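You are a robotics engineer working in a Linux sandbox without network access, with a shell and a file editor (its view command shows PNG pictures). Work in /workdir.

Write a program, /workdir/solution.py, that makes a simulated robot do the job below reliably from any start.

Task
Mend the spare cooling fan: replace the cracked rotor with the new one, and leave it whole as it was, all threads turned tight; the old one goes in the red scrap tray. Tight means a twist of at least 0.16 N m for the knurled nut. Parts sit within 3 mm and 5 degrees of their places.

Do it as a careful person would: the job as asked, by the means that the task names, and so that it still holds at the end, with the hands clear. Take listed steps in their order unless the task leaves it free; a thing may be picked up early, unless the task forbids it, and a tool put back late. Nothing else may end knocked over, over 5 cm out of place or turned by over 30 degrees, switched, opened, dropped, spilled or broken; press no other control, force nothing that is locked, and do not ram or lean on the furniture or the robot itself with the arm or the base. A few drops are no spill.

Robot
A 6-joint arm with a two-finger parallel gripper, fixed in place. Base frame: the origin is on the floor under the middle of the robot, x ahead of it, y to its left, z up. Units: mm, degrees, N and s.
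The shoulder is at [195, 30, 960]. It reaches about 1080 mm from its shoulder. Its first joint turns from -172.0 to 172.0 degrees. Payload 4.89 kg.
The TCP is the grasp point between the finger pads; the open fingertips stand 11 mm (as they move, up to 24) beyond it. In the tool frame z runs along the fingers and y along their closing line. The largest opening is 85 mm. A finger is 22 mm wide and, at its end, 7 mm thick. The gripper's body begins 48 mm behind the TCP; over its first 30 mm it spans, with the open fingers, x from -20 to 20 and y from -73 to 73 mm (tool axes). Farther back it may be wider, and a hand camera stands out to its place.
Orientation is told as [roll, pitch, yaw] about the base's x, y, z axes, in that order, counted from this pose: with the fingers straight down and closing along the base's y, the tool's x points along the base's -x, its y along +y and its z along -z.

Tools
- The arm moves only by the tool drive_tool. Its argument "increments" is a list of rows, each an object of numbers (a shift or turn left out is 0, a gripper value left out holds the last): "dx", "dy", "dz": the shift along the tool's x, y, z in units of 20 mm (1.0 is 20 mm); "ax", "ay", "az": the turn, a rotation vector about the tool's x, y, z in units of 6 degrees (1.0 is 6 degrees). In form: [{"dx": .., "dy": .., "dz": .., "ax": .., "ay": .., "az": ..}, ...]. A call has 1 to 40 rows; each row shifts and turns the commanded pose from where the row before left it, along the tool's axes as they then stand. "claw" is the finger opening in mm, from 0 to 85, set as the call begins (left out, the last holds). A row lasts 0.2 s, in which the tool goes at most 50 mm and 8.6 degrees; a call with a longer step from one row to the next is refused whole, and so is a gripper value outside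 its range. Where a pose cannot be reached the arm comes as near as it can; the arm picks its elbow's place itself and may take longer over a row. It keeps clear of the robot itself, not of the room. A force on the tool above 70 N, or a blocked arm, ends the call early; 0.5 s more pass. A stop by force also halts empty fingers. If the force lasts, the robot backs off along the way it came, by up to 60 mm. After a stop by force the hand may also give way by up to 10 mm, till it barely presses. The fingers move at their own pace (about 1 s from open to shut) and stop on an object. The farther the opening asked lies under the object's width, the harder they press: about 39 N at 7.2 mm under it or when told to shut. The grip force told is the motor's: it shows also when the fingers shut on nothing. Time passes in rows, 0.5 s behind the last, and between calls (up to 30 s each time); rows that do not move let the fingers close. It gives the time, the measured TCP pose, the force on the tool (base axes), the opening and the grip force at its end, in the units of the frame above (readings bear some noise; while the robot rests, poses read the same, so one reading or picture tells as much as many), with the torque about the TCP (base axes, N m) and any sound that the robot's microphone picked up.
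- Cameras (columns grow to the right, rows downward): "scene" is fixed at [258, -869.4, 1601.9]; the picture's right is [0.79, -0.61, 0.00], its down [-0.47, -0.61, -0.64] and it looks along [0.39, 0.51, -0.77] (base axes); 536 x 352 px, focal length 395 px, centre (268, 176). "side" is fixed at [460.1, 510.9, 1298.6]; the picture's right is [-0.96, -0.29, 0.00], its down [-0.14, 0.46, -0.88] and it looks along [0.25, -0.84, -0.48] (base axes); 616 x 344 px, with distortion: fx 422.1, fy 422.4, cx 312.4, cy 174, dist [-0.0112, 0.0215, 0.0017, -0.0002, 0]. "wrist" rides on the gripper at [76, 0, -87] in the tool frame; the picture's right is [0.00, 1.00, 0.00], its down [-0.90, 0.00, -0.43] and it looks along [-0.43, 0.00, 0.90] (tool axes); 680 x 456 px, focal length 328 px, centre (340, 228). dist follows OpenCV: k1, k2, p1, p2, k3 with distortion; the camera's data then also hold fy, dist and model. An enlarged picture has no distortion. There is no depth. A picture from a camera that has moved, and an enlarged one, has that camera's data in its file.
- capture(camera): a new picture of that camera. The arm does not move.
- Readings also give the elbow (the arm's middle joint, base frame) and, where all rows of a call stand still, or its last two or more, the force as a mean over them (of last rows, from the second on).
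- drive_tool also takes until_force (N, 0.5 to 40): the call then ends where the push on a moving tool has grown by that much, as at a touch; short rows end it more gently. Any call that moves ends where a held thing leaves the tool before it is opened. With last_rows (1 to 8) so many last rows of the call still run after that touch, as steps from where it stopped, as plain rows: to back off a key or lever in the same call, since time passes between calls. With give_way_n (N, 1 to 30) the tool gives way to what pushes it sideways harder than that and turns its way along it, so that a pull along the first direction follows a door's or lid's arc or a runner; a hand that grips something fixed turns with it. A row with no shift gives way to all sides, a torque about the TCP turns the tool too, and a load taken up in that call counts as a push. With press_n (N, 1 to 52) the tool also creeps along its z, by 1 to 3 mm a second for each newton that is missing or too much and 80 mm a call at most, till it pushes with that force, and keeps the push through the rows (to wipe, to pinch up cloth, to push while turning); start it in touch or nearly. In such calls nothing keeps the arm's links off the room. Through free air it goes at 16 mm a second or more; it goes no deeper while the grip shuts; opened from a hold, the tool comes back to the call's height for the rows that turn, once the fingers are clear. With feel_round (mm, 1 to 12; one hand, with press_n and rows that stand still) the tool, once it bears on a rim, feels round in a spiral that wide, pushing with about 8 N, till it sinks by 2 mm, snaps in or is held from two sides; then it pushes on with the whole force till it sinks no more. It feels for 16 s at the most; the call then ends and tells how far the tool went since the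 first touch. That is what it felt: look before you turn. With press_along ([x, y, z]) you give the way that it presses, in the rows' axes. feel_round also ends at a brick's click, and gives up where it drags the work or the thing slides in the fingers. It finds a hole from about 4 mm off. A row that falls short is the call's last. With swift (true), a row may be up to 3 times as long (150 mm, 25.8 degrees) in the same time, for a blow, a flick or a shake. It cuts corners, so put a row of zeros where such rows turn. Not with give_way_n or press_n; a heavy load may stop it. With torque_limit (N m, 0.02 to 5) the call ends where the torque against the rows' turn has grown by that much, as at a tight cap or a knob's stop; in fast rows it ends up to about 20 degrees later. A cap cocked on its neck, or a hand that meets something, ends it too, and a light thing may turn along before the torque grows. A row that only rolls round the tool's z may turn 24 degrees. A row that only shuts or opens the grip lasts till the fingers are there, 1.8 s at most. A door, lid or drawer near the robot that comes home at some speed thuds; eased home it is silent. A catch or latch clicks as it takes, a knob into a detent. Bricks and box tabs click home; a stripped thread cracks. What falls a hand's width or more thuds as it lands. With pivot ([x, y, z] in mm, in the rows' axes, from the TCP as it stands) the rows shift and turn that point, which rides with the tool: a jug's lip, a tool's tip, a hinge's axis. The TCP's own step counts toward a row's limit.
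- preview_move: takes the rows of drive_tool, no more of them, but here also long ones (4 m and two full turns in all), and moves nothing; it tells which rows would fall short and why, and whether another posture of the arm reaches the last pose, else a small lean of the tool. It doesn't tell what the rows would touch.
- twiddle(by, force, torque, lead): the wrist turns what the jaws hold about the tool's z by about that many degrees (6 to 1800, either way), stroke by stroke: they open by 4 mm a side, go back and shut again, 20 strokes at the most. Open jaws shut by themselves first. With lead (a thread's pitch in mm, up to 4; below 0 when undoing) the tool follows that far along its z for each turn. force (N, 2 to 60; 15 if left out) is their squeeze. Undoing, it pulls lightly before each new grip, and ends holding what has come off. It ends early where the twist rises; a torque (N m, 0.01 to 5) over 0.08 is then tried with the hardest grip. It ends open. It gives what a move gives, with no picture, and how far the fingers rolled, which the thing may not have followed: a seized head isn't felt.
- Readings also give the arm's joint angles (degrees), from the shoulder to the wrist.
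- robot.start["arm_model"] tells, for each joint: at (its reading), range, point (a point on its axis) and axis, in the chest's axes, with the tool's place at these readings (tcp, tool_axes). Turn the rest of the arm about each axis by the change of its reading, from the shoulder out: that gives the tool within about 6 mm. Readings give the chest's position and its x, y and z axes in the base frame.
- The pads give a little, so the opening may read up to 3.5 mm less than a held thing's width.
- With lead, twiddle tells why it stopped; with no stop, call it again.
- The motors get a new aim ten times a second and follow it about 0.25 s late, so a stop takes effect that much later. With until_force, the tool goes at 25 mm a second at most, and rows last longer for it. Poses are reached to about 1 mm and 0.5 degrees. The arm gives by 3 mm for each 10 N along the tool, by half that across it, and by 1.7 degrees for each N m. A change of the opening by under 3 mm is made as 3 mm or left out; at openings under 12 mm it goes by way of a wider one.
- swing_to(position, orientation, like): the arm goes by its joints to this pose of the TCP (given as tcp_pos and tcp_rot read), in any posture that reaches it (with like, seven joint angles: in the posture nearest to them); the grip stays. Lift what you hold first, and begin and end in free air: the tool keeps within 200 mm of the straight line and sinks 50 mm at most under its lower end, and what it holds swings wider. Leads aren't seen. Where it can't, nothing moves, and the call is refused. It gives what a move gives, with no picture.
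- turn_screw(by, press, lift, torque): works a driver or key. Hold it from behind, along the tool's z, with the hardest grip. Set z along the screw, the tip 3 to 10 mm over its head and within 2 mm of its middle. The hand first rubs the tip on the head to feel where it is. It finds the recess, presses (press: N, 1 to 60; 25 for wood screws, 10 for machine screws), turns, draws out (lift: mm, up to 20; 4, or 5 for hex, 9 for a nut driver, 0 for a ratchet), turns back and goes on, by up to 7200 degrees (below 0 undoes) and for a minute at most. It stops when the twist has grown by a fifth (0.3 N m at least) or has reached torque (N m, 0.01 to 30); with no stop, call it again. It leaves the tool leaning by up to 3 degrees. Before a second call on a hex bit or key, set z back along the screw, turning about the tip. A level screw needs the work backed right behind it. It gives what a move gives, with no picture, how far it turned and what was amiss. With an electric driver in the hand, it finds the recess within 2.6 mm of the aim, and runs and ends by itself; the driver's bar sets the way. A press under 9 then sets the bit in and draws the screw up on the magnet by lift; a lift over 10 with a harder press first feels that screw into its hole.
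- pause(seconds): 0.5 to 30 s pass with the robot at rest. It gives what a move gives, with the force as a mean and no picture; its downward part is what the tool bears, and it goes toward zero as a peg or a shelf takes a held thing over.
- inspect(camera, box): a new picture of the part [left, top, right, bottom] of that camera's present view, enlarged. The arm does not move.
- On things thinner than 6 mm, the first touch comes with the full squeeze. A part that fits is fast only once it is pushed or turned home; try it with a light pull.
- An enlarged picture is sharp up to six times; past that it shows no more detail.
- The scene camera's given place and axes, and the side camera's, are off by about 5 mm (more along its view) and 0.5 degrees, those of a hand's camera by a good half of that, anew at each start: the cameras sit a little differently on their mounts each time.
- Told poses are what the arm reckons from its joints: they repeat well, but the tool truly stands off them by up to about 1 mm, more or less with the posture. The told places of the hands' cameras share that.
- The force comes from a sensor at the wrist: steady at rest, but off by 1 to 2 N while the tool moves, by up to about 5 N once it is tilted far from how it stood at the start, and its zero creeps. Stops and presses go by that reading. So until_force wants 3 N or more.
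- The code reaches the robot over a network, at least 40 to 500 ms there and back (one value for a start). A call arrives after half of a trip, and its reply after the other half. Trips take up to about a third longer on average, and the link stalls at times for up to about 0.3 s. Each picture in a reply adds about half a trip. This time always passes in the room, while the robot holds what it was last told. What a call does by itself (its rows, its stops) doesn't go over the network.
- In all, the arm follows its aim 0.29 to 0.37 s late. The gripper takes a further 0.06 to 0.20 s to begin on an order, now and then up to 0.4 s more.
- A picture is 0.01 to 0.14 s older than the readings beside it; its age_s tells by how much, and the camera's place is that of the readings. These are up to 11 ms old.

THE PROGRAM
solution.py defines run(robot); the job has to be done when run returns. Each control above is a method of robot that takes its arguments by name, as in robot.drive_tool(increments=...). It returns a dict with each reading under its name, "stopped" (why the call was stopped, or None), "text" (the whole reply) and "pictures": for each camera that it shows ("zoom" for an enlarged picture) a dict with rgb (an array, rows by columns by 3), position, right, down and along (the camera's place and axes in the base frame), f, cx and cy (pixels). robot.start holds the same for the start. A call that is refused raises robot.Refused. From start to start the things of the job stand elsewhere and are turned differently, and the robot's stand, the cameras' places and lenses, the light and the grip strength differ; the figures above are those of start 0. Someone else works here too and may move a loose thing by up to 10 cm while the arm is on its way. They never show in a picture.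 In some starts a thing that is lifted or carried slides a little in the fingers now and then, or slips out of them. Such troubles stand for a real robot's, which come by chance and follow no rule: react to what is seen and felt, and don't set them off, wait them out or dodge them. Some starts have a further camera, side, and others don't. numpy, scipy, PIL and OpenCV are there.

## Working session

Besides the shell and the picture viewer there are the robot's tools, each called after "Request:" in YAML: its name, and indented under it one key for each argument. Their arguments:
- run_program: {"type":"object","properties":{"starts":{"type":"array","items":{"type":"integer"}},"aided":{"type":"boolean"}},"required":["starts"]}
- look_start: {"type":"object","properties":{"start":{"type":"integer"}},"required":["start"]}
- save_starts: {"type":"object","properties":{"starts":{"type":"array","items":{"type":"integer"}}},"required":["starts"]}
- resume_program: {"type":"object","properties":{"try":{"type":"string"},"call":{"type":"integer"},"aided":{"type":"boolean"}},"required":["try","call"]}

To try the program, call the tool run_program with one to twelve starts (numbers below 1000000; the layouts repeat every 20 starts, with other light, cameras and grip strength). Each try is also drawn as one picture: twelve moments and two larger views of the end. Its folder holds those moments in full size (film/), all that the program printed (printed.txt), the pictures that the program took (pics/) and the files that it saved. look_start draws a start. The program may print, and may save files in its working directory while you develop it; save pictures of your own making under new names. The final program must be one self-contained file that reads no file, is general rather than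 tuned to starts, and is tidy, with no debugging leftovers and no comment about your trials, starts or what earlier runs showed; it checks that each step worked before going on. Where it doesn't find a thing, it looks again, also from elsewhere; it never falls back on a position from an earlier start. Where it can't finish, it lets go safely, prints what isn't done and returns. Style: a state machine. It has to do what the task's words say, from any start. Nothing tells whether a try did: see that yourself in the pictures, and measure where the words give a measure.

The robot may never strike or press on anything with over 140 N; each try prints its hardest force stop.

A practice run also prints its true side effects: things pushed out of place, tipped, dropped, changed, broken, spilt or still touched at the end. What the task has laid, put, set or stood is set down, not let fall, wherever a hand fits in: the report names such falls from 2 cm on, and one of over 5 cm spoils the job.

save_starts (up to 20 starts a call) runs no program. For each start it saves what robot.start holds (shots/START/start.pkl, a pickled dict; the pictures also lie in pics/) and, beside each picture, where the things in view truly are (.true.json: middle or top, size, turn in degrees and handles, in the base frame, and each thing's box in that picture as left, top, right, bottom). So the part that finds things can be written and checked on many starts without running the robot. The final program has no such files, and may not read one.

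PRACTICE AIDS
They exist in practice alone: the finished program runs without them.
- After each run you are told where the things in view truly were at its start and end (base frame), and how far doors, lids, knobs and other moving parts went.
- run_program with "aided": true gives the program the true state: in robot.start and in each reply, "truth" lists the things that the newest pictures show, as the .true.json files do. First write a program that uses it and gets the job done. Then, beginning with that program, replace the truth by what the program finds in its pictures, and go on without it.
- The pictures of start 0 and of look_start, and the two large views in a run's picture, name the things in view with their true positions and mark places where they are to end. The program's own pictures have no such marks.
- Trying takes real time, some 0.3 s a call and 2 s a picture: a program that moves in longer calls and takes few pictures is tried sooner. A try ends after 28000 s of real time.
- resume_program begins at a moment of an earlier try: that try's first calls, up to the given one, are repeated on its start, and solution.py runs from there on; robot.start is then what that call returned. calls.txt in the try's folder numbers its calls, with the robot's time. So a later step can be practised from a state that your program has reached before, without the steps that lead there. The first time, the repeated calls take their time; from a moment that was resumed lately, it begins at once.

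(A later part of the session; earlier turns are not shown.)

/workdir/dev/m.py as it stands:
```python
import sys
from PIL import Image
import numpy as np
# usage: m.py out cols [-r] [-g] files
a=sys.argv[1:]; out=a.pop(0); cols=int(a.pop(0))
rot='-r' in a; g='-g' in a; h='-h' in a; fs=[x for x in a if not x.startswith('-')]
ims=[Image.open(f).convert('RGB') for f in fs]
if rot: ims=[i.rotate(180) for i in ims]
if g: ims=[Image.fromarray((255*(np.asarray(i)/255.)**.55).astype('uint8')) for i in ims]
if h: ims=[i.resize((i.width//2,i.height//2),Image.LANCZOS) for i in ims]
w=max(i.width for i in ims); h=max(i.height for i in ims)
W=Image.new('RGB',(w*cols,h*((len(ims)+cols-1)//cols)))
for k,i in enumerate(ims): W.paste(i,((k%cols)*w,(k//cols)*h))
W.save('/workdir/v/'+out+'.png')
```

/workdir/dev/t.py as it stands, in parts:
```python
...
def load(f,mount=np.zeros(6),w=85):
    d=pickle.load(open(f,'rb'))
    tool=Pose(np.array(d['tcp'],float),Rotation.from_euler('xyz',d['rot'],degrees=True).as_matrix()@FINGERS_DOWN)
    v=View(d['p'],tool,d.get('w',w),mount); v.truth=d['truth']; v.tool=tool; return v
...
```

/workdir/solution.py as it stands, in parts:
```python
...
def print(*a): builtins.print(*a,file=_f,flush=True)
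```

View /workdir/v/a.png

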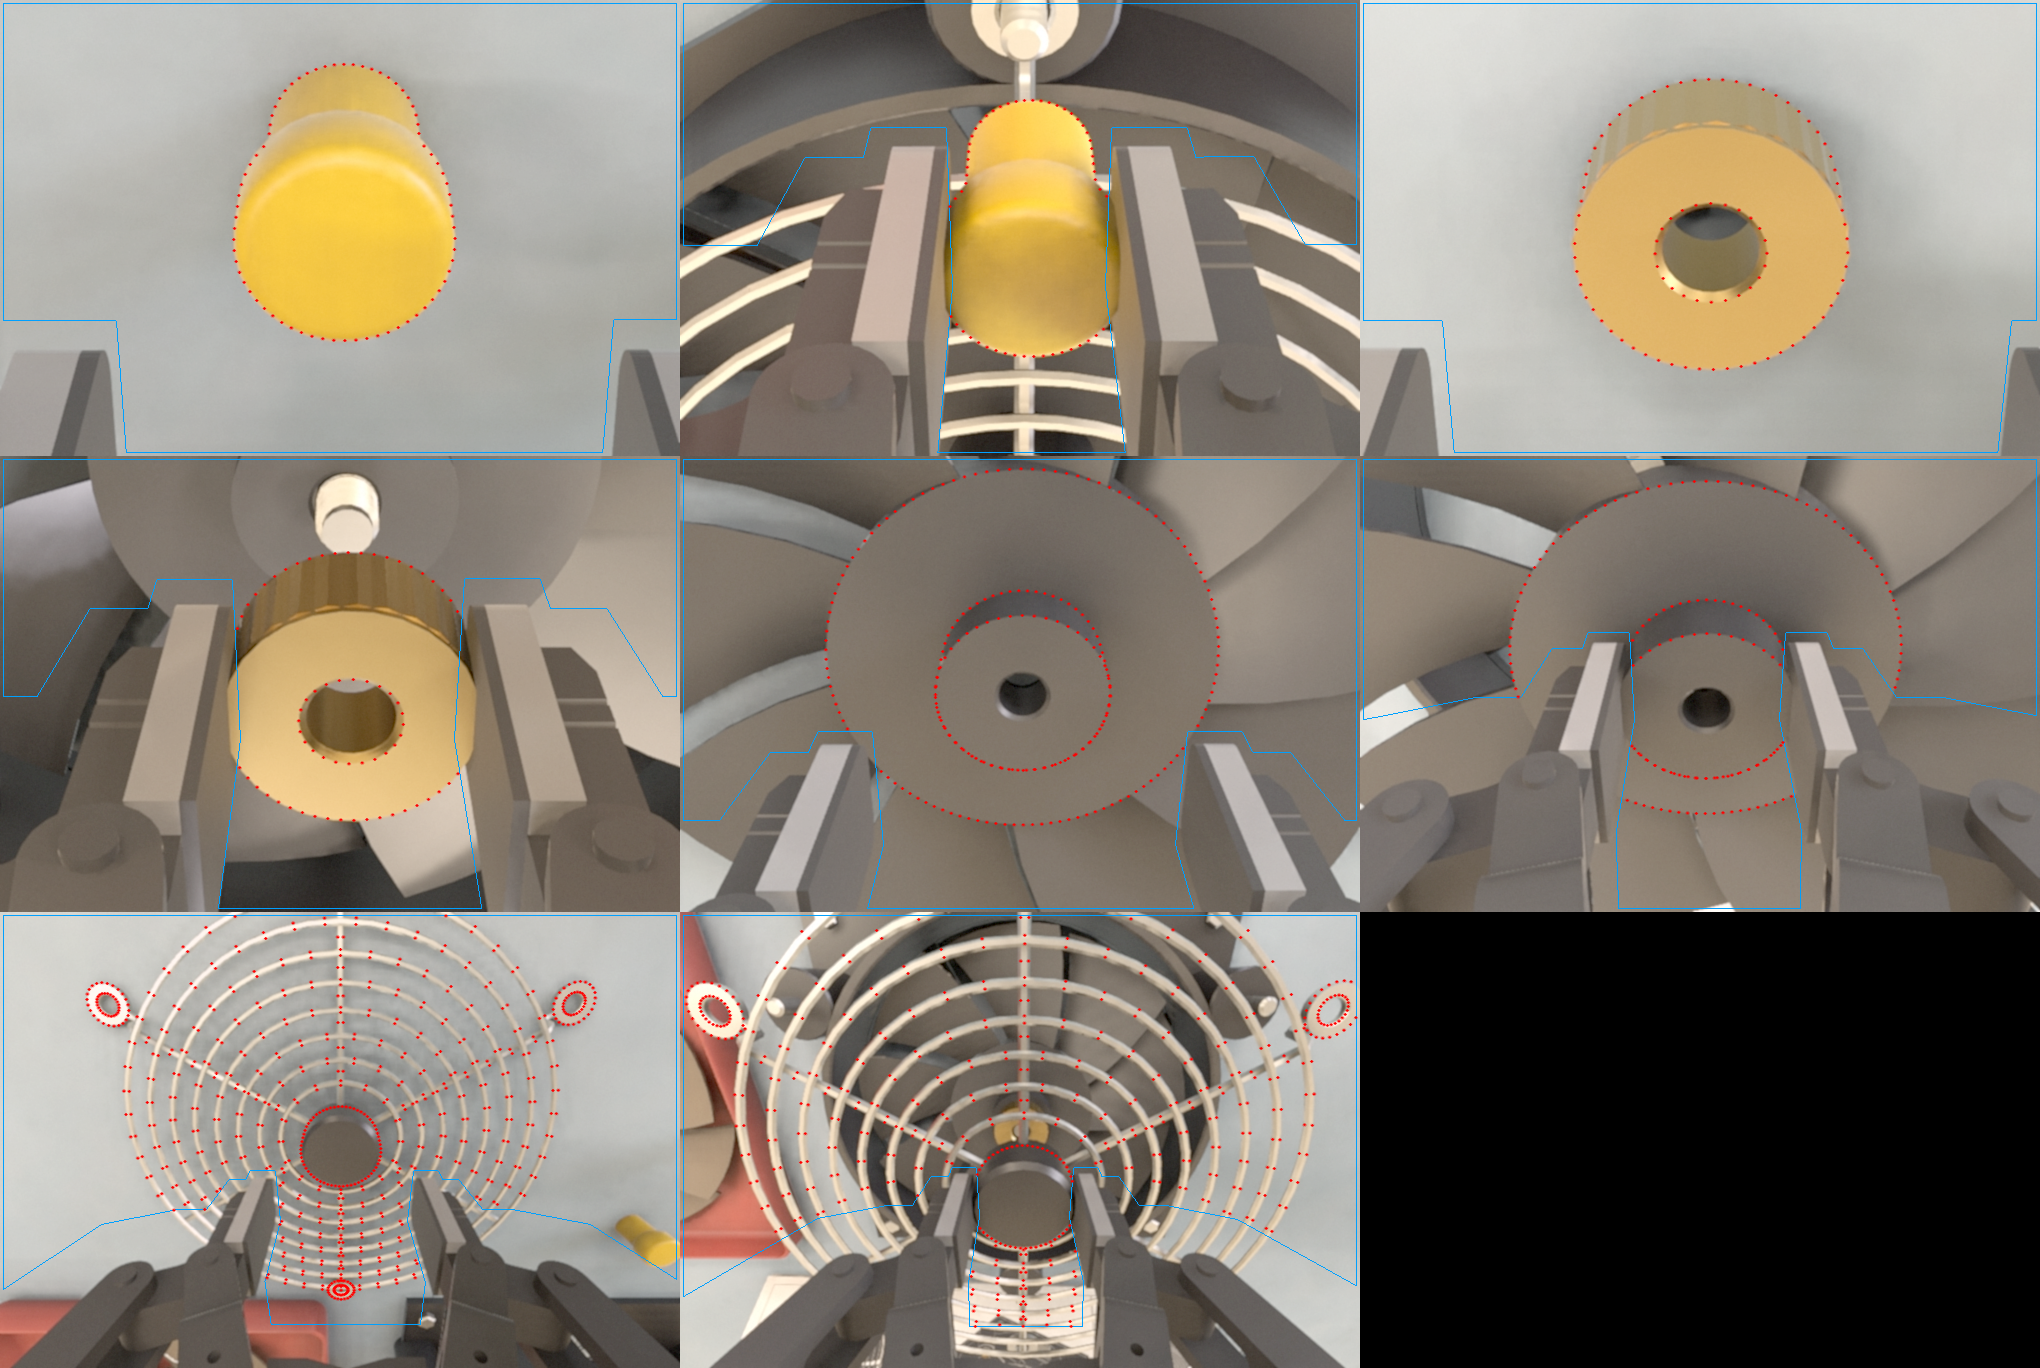

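```bash
cd /workdir; r=runs/011_start; python dev/m.py a 4 -h ${r}2/sur?.png ${r}15/sur?.png ${r}7/sur?.png ${r}9/sur?.png ${r}2/tray.png ${r}2/tray1.png ${r}7/nut1_far0.png ${r}7/pcap0_far0.png; python - <<'E'
import json,numpy as np
for i in range(20):
    import glob
    f=glob.glob(f'/workdir/shots/{i}/pics/*scene.true.json')[0]; T=json.load(open(f)); T=T['things'] if isinstance(T,dict) else T
    g=[t for t in T if t['name']=='wire guard'][0]['handles'][0]; n=[t for t in T if t['name']=='new rotor']
    import pickle; s=pickle.load(open(f'/workdir/shots/{i}/start.pkl','rb'))
    print(i,g[:2],n and np.subtract(n[0]['centre'][:2],g[:2]),round(np.hypot(g[0]+134-60,g[1])),round(np.hypot(g[0]-60,g[1]-320)),s['tcp_pos'],s['chest position'],np.round(s['arm_model']['joints'][0]['point']) if 'joints' in s['arm_model'] else list(s['arm_model']))
E
```

```text
0 [754.0, -310.0] [-88. 267.] 884 937 [309.7, -506.9, 1040.0] [0.1, -0.1, 960.1] ['at', 'range', 'point', 'axis', 'slides', 'tcp', 'tool_axes']
1 [654.0, -310.0] [-92. 358.] 791 866 [560.0, 25.2, 1047.7] [0.1, -0.2, 960.0] ['at', 'range', 'point', 'axis', 'slides', 'tcp', 'tool_axes']
2 [604.0, -360.0] [-88. 298.] 768 871 [366.2, -427.6, 1046.9] [0.1, -0.0, 960.1] ['at', 'range', 'point', 'axis', 'slides', 'tcp', 'tool_axes']
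3 [604.0, -160.0] [-35. 309.] 697 725 [602.8, -17.7, 1112.2] [0.0, -0.0, 959.9] ['at', 'range', 'point', 'axis', 'slides', 'tcp', 'tool_axes']
4 [704.0, -260.0] [ 24. 343.] 820 867 [422.1, -358.8, 1012.8] [-0.1, 0.2, 960.1] ['at', 'range', 'point', 'axis', 'slides', 'tcp', 'tool_axes']
5 [754.0, -310.0] [-172.  280.] 884 937 [299.5, -547.3, 1009.3] [0.2, -0.1, 959.8] ['at', 'range', 'point', 'axis', 'slides', 'tcp', 'tool_axes']
6 [654.0, -210.0] [-50. 348.] 758 796 [348.5, -401.8, 1066.0] [-0.0, -0.1, 960.0] ['at', 'range', 'point', 'axis', 'slides', 'tcp', 'tool_axes']
7 [604.0, -210.0] [ -7. 293.] 710 759 [445.0, -181.1, 1112.4] [-0.0, -0.2, 960.0] ['at', 'range', 'point', 'axis', 'slides', 'tcp', 'tool_axes']
8 [704.0, -260.0] [-192.  390.] 820 867 [631.7, 10.0, 1044.4] [-0.2, 0.1, 959.9] ['at', 'range', 'point', 'axis', 'slides', 'tcp', 'tool_axes']
9 [654.0, -310.0] [-88. 304.] 791 866 [265.5, -385.7, 1022.6] [-0.1, -0.0, 960.2] ['at', 'range', 'point', 'axis', 'slides', 'tcp', 'tool_axes']
10 [754.0, -160.0] [117. 355.] 843 844 [602.5, 140.6, 1064.8] [-0.2, -0.1, 960.0] ['at', 'range', 'point', 'axis', 'slides', 'tcp', 'tool_axes']
11 [604.0, -310.0] [ 26. 356.] 746 832 [427.7, -68.1, 1052.1] [0.1, 0.0, 960.0] ['at', 'range', 'point', 'axis', 'slides', 'tcp', 'tool_axes']
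12 [754.0, -210.0] [  1. 299.] 854 873 [460.4, -414.7, 1113.5] [0.0, 0.0, 960.0] ['at', 'range', 'point', 'axis', 'slides', 'tcp', 'tool_axes']
13 [604.0, -310.0] [-77. 298.] 746 832 [427.5, -174.5, 1107.3] [-0.1, 0.2, 960.1] ['at', 'range', 'point', 'axis', 'slides', 'tcp', 'tool_axes']
14 [654.0, -260.0] [ -3. 307.] 773 830 [556.2, 68.5, 1055.5] [-0.0, -0.0, 959.9] ['at', 'range', 'point', 'axis', 'slides', 'tcp', 'tool_axes']
15 [604.0, -160.0] [-37. 300.] 697 725 [381.7, -456.8, 1012.8] [-0.1, -0.1, 960.1] ['at', 'range', 'point', 'axis', 'slides', 'tcp', 'tool_axes']
16 [604.0, -260.0] [  5. 268.] 726 795 [556.9, 59.0, 1106.3] [0.0, 0.0, 960.1] ['at', 'range', 'point', 'axis', 'slides', 'tcp', 'tool_axes']
17 [604.0, -260.0] [-98. 370.] 726 795 [583.1, 43.6, 1043.6] [0.1, 0.1, 959.8] ['at', 'range', 'point', 'axis', 'slides', 'tcp', 'tool_axes']
18 [754.0, -260.0] [-116.  380.] 868 904 [547.9, -306.0, 1077.4] [-0.1, -0.1, 960.1] ['at', 'range', 'point', 'axis', 'slides', 'tcp', 'tool_axes']
19 [604.0, -260.0] [-94. 342.] 726 795 [386.9, -324.6, 1109.4] [-0.0, 0.1, 960.0] ['at', 'range', 'point', 'axis', 'slides', 'tcp', 'tool_axes']Traceback (most recent call last):
  File "/workdir/dev/m.py", line 7, in <module>
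    ims=[Image.open(f).convert('RGB') for f in fs]
         ~~~~~~~~~~^^^
    fp = builtins.open(filename, "rb")
FileNotFoundError: [Errno 2] No such file or directory: 'runs/011_start7/pcap0_far0.png'
```

View /workdir/v/a.png

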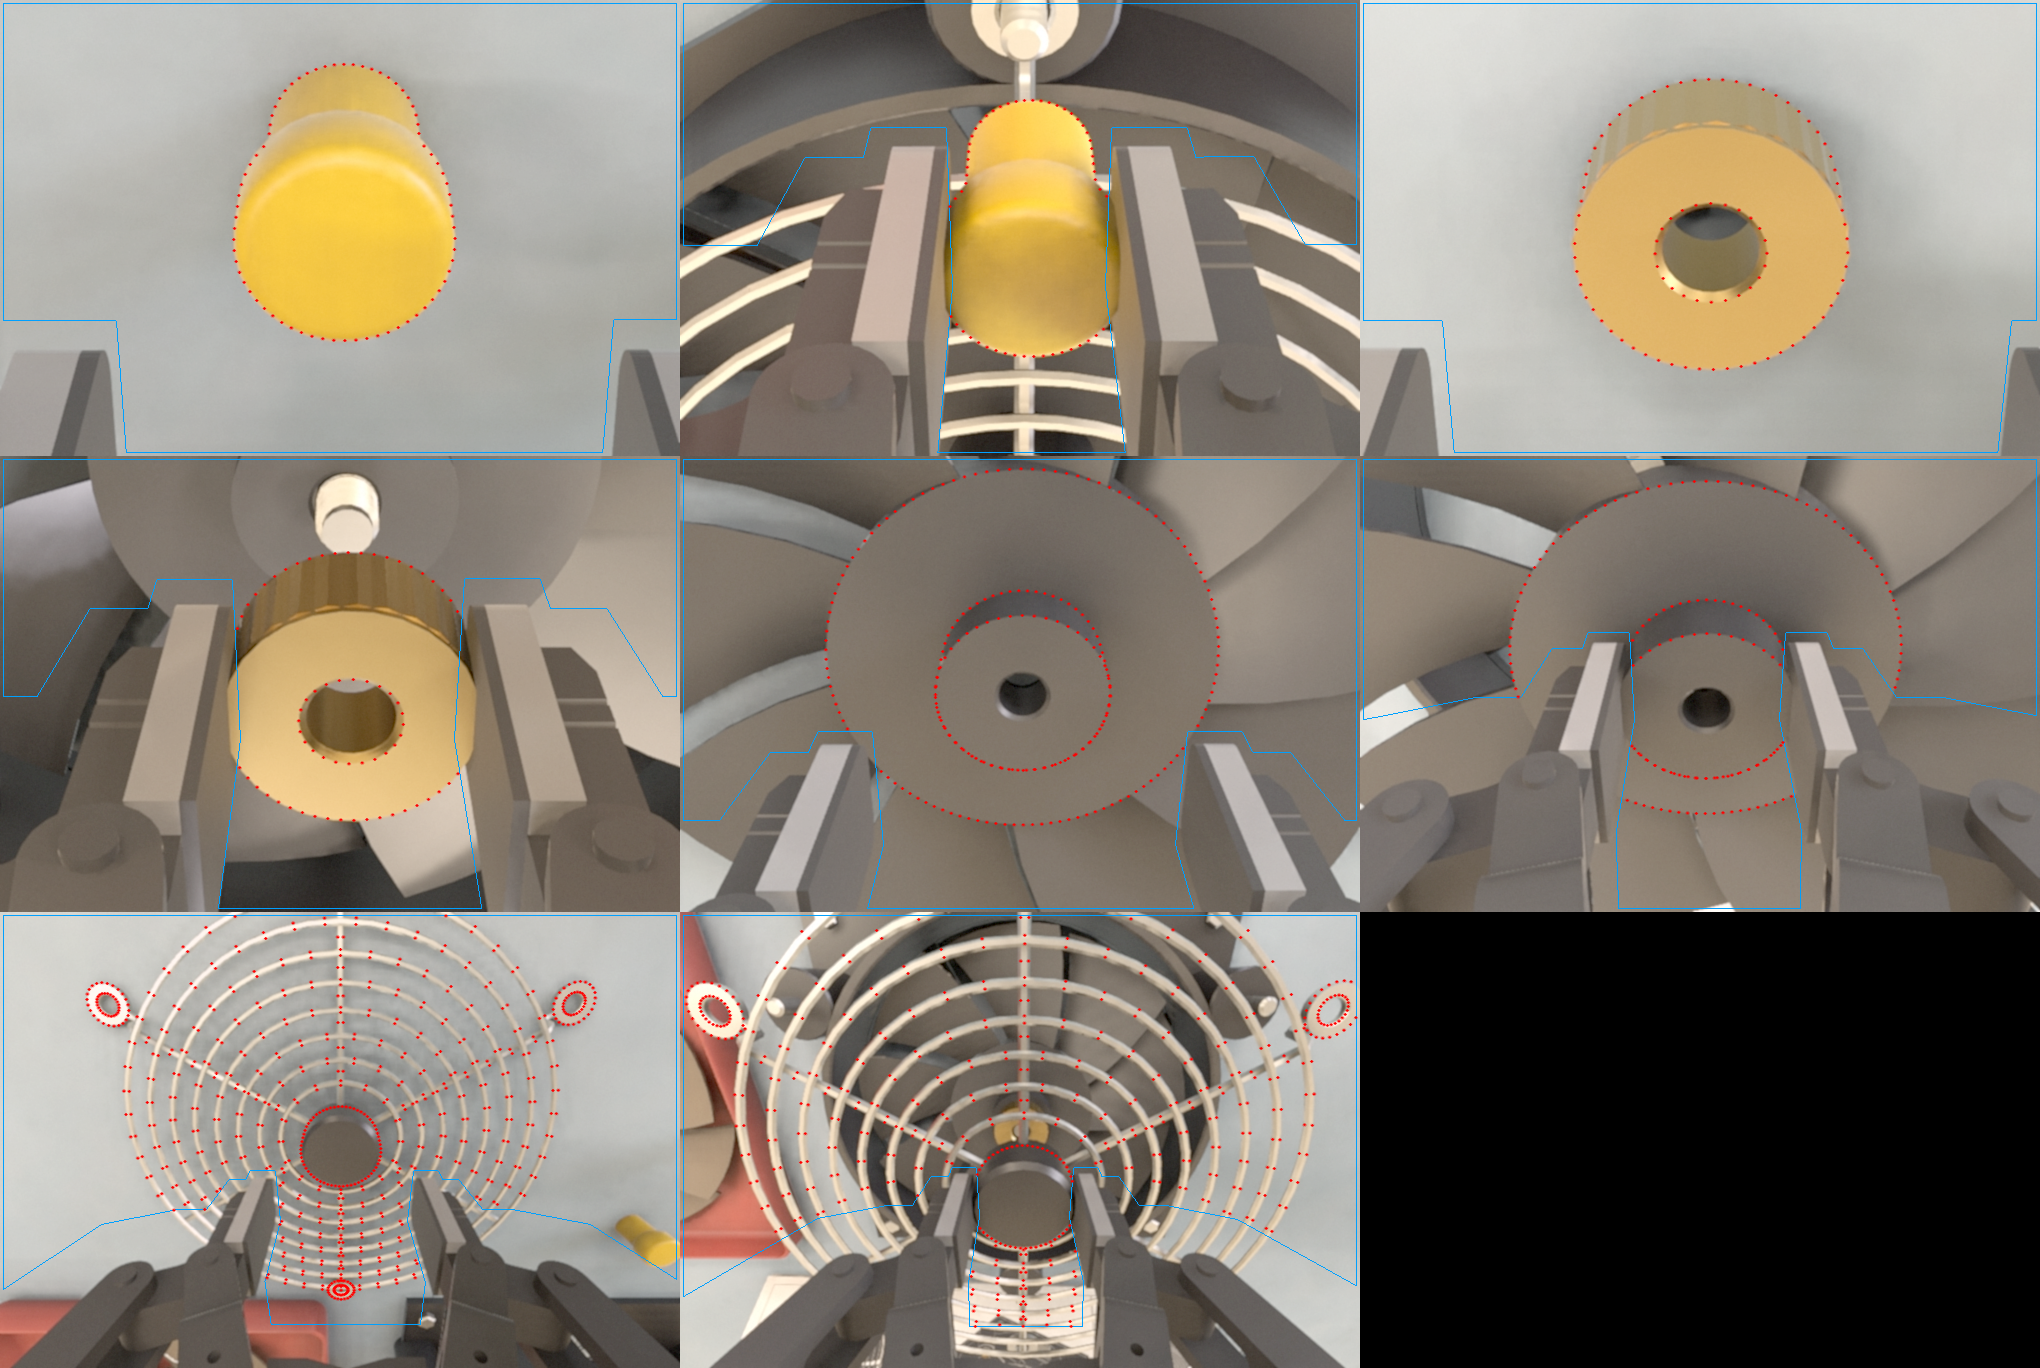

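```bash
cd /workdir; rm v/a.png; r=runs/011_start; python dev/m.py a 4 -h ${r}2/sur?.png ${r}15/sur?.png ${r}7/sur?.png ${r}9/sur?.png ${r}2/tray.png ${r}2/tray1.png ${r}7/nut1_far0.png ${r}9/pcap0_far0.png; python -c "
import pickle;s=pickle.load(open('shots/0/start.pkl','rb'));print(s['arm_model'])"
```

```text
{'at': [-77.42, 9.39, 0.0, 94.95, 104.34, 90.11, -77.33], 'range': [[-170.0, 170.0], [-95.0, 112.0], [0.0, 0.0], [2.0, 164.0], [-66.0, 273.0], [-170.0, 170.0], [-175.0, 175.0]], 'point': [[60.0, 0.0, 0.0], [194.7, 30.1, 0.0], [194.7, 30.1, 0.0], [81.9, -66.1, 419.3], [164.6, -436.8, 322.2], [288.6, -409.1, 322.2], [310.2, -506.8, 222.2]], 'axis': [[0.0, 0.0, 1.0], [0.976, 0.2178, 0.0], [0.0, 0.0, 0.0], [0.976, 0.2178, 0.0], [-0.976, -0.2178, 0.0], [-0.2178, 0.976, -0.0001], [-0.0018, -0.0005, -1.0]], 'slides': [False, False, False, False, False, False, False], 'tcp': [309.9, -506.9, 80.2], 'tool_axes': [[-1.0, 0.0015, 0.0018], [0.0015, 1.0, -0.0005], [-0.0018, -0.0005, -1.0]]}
```

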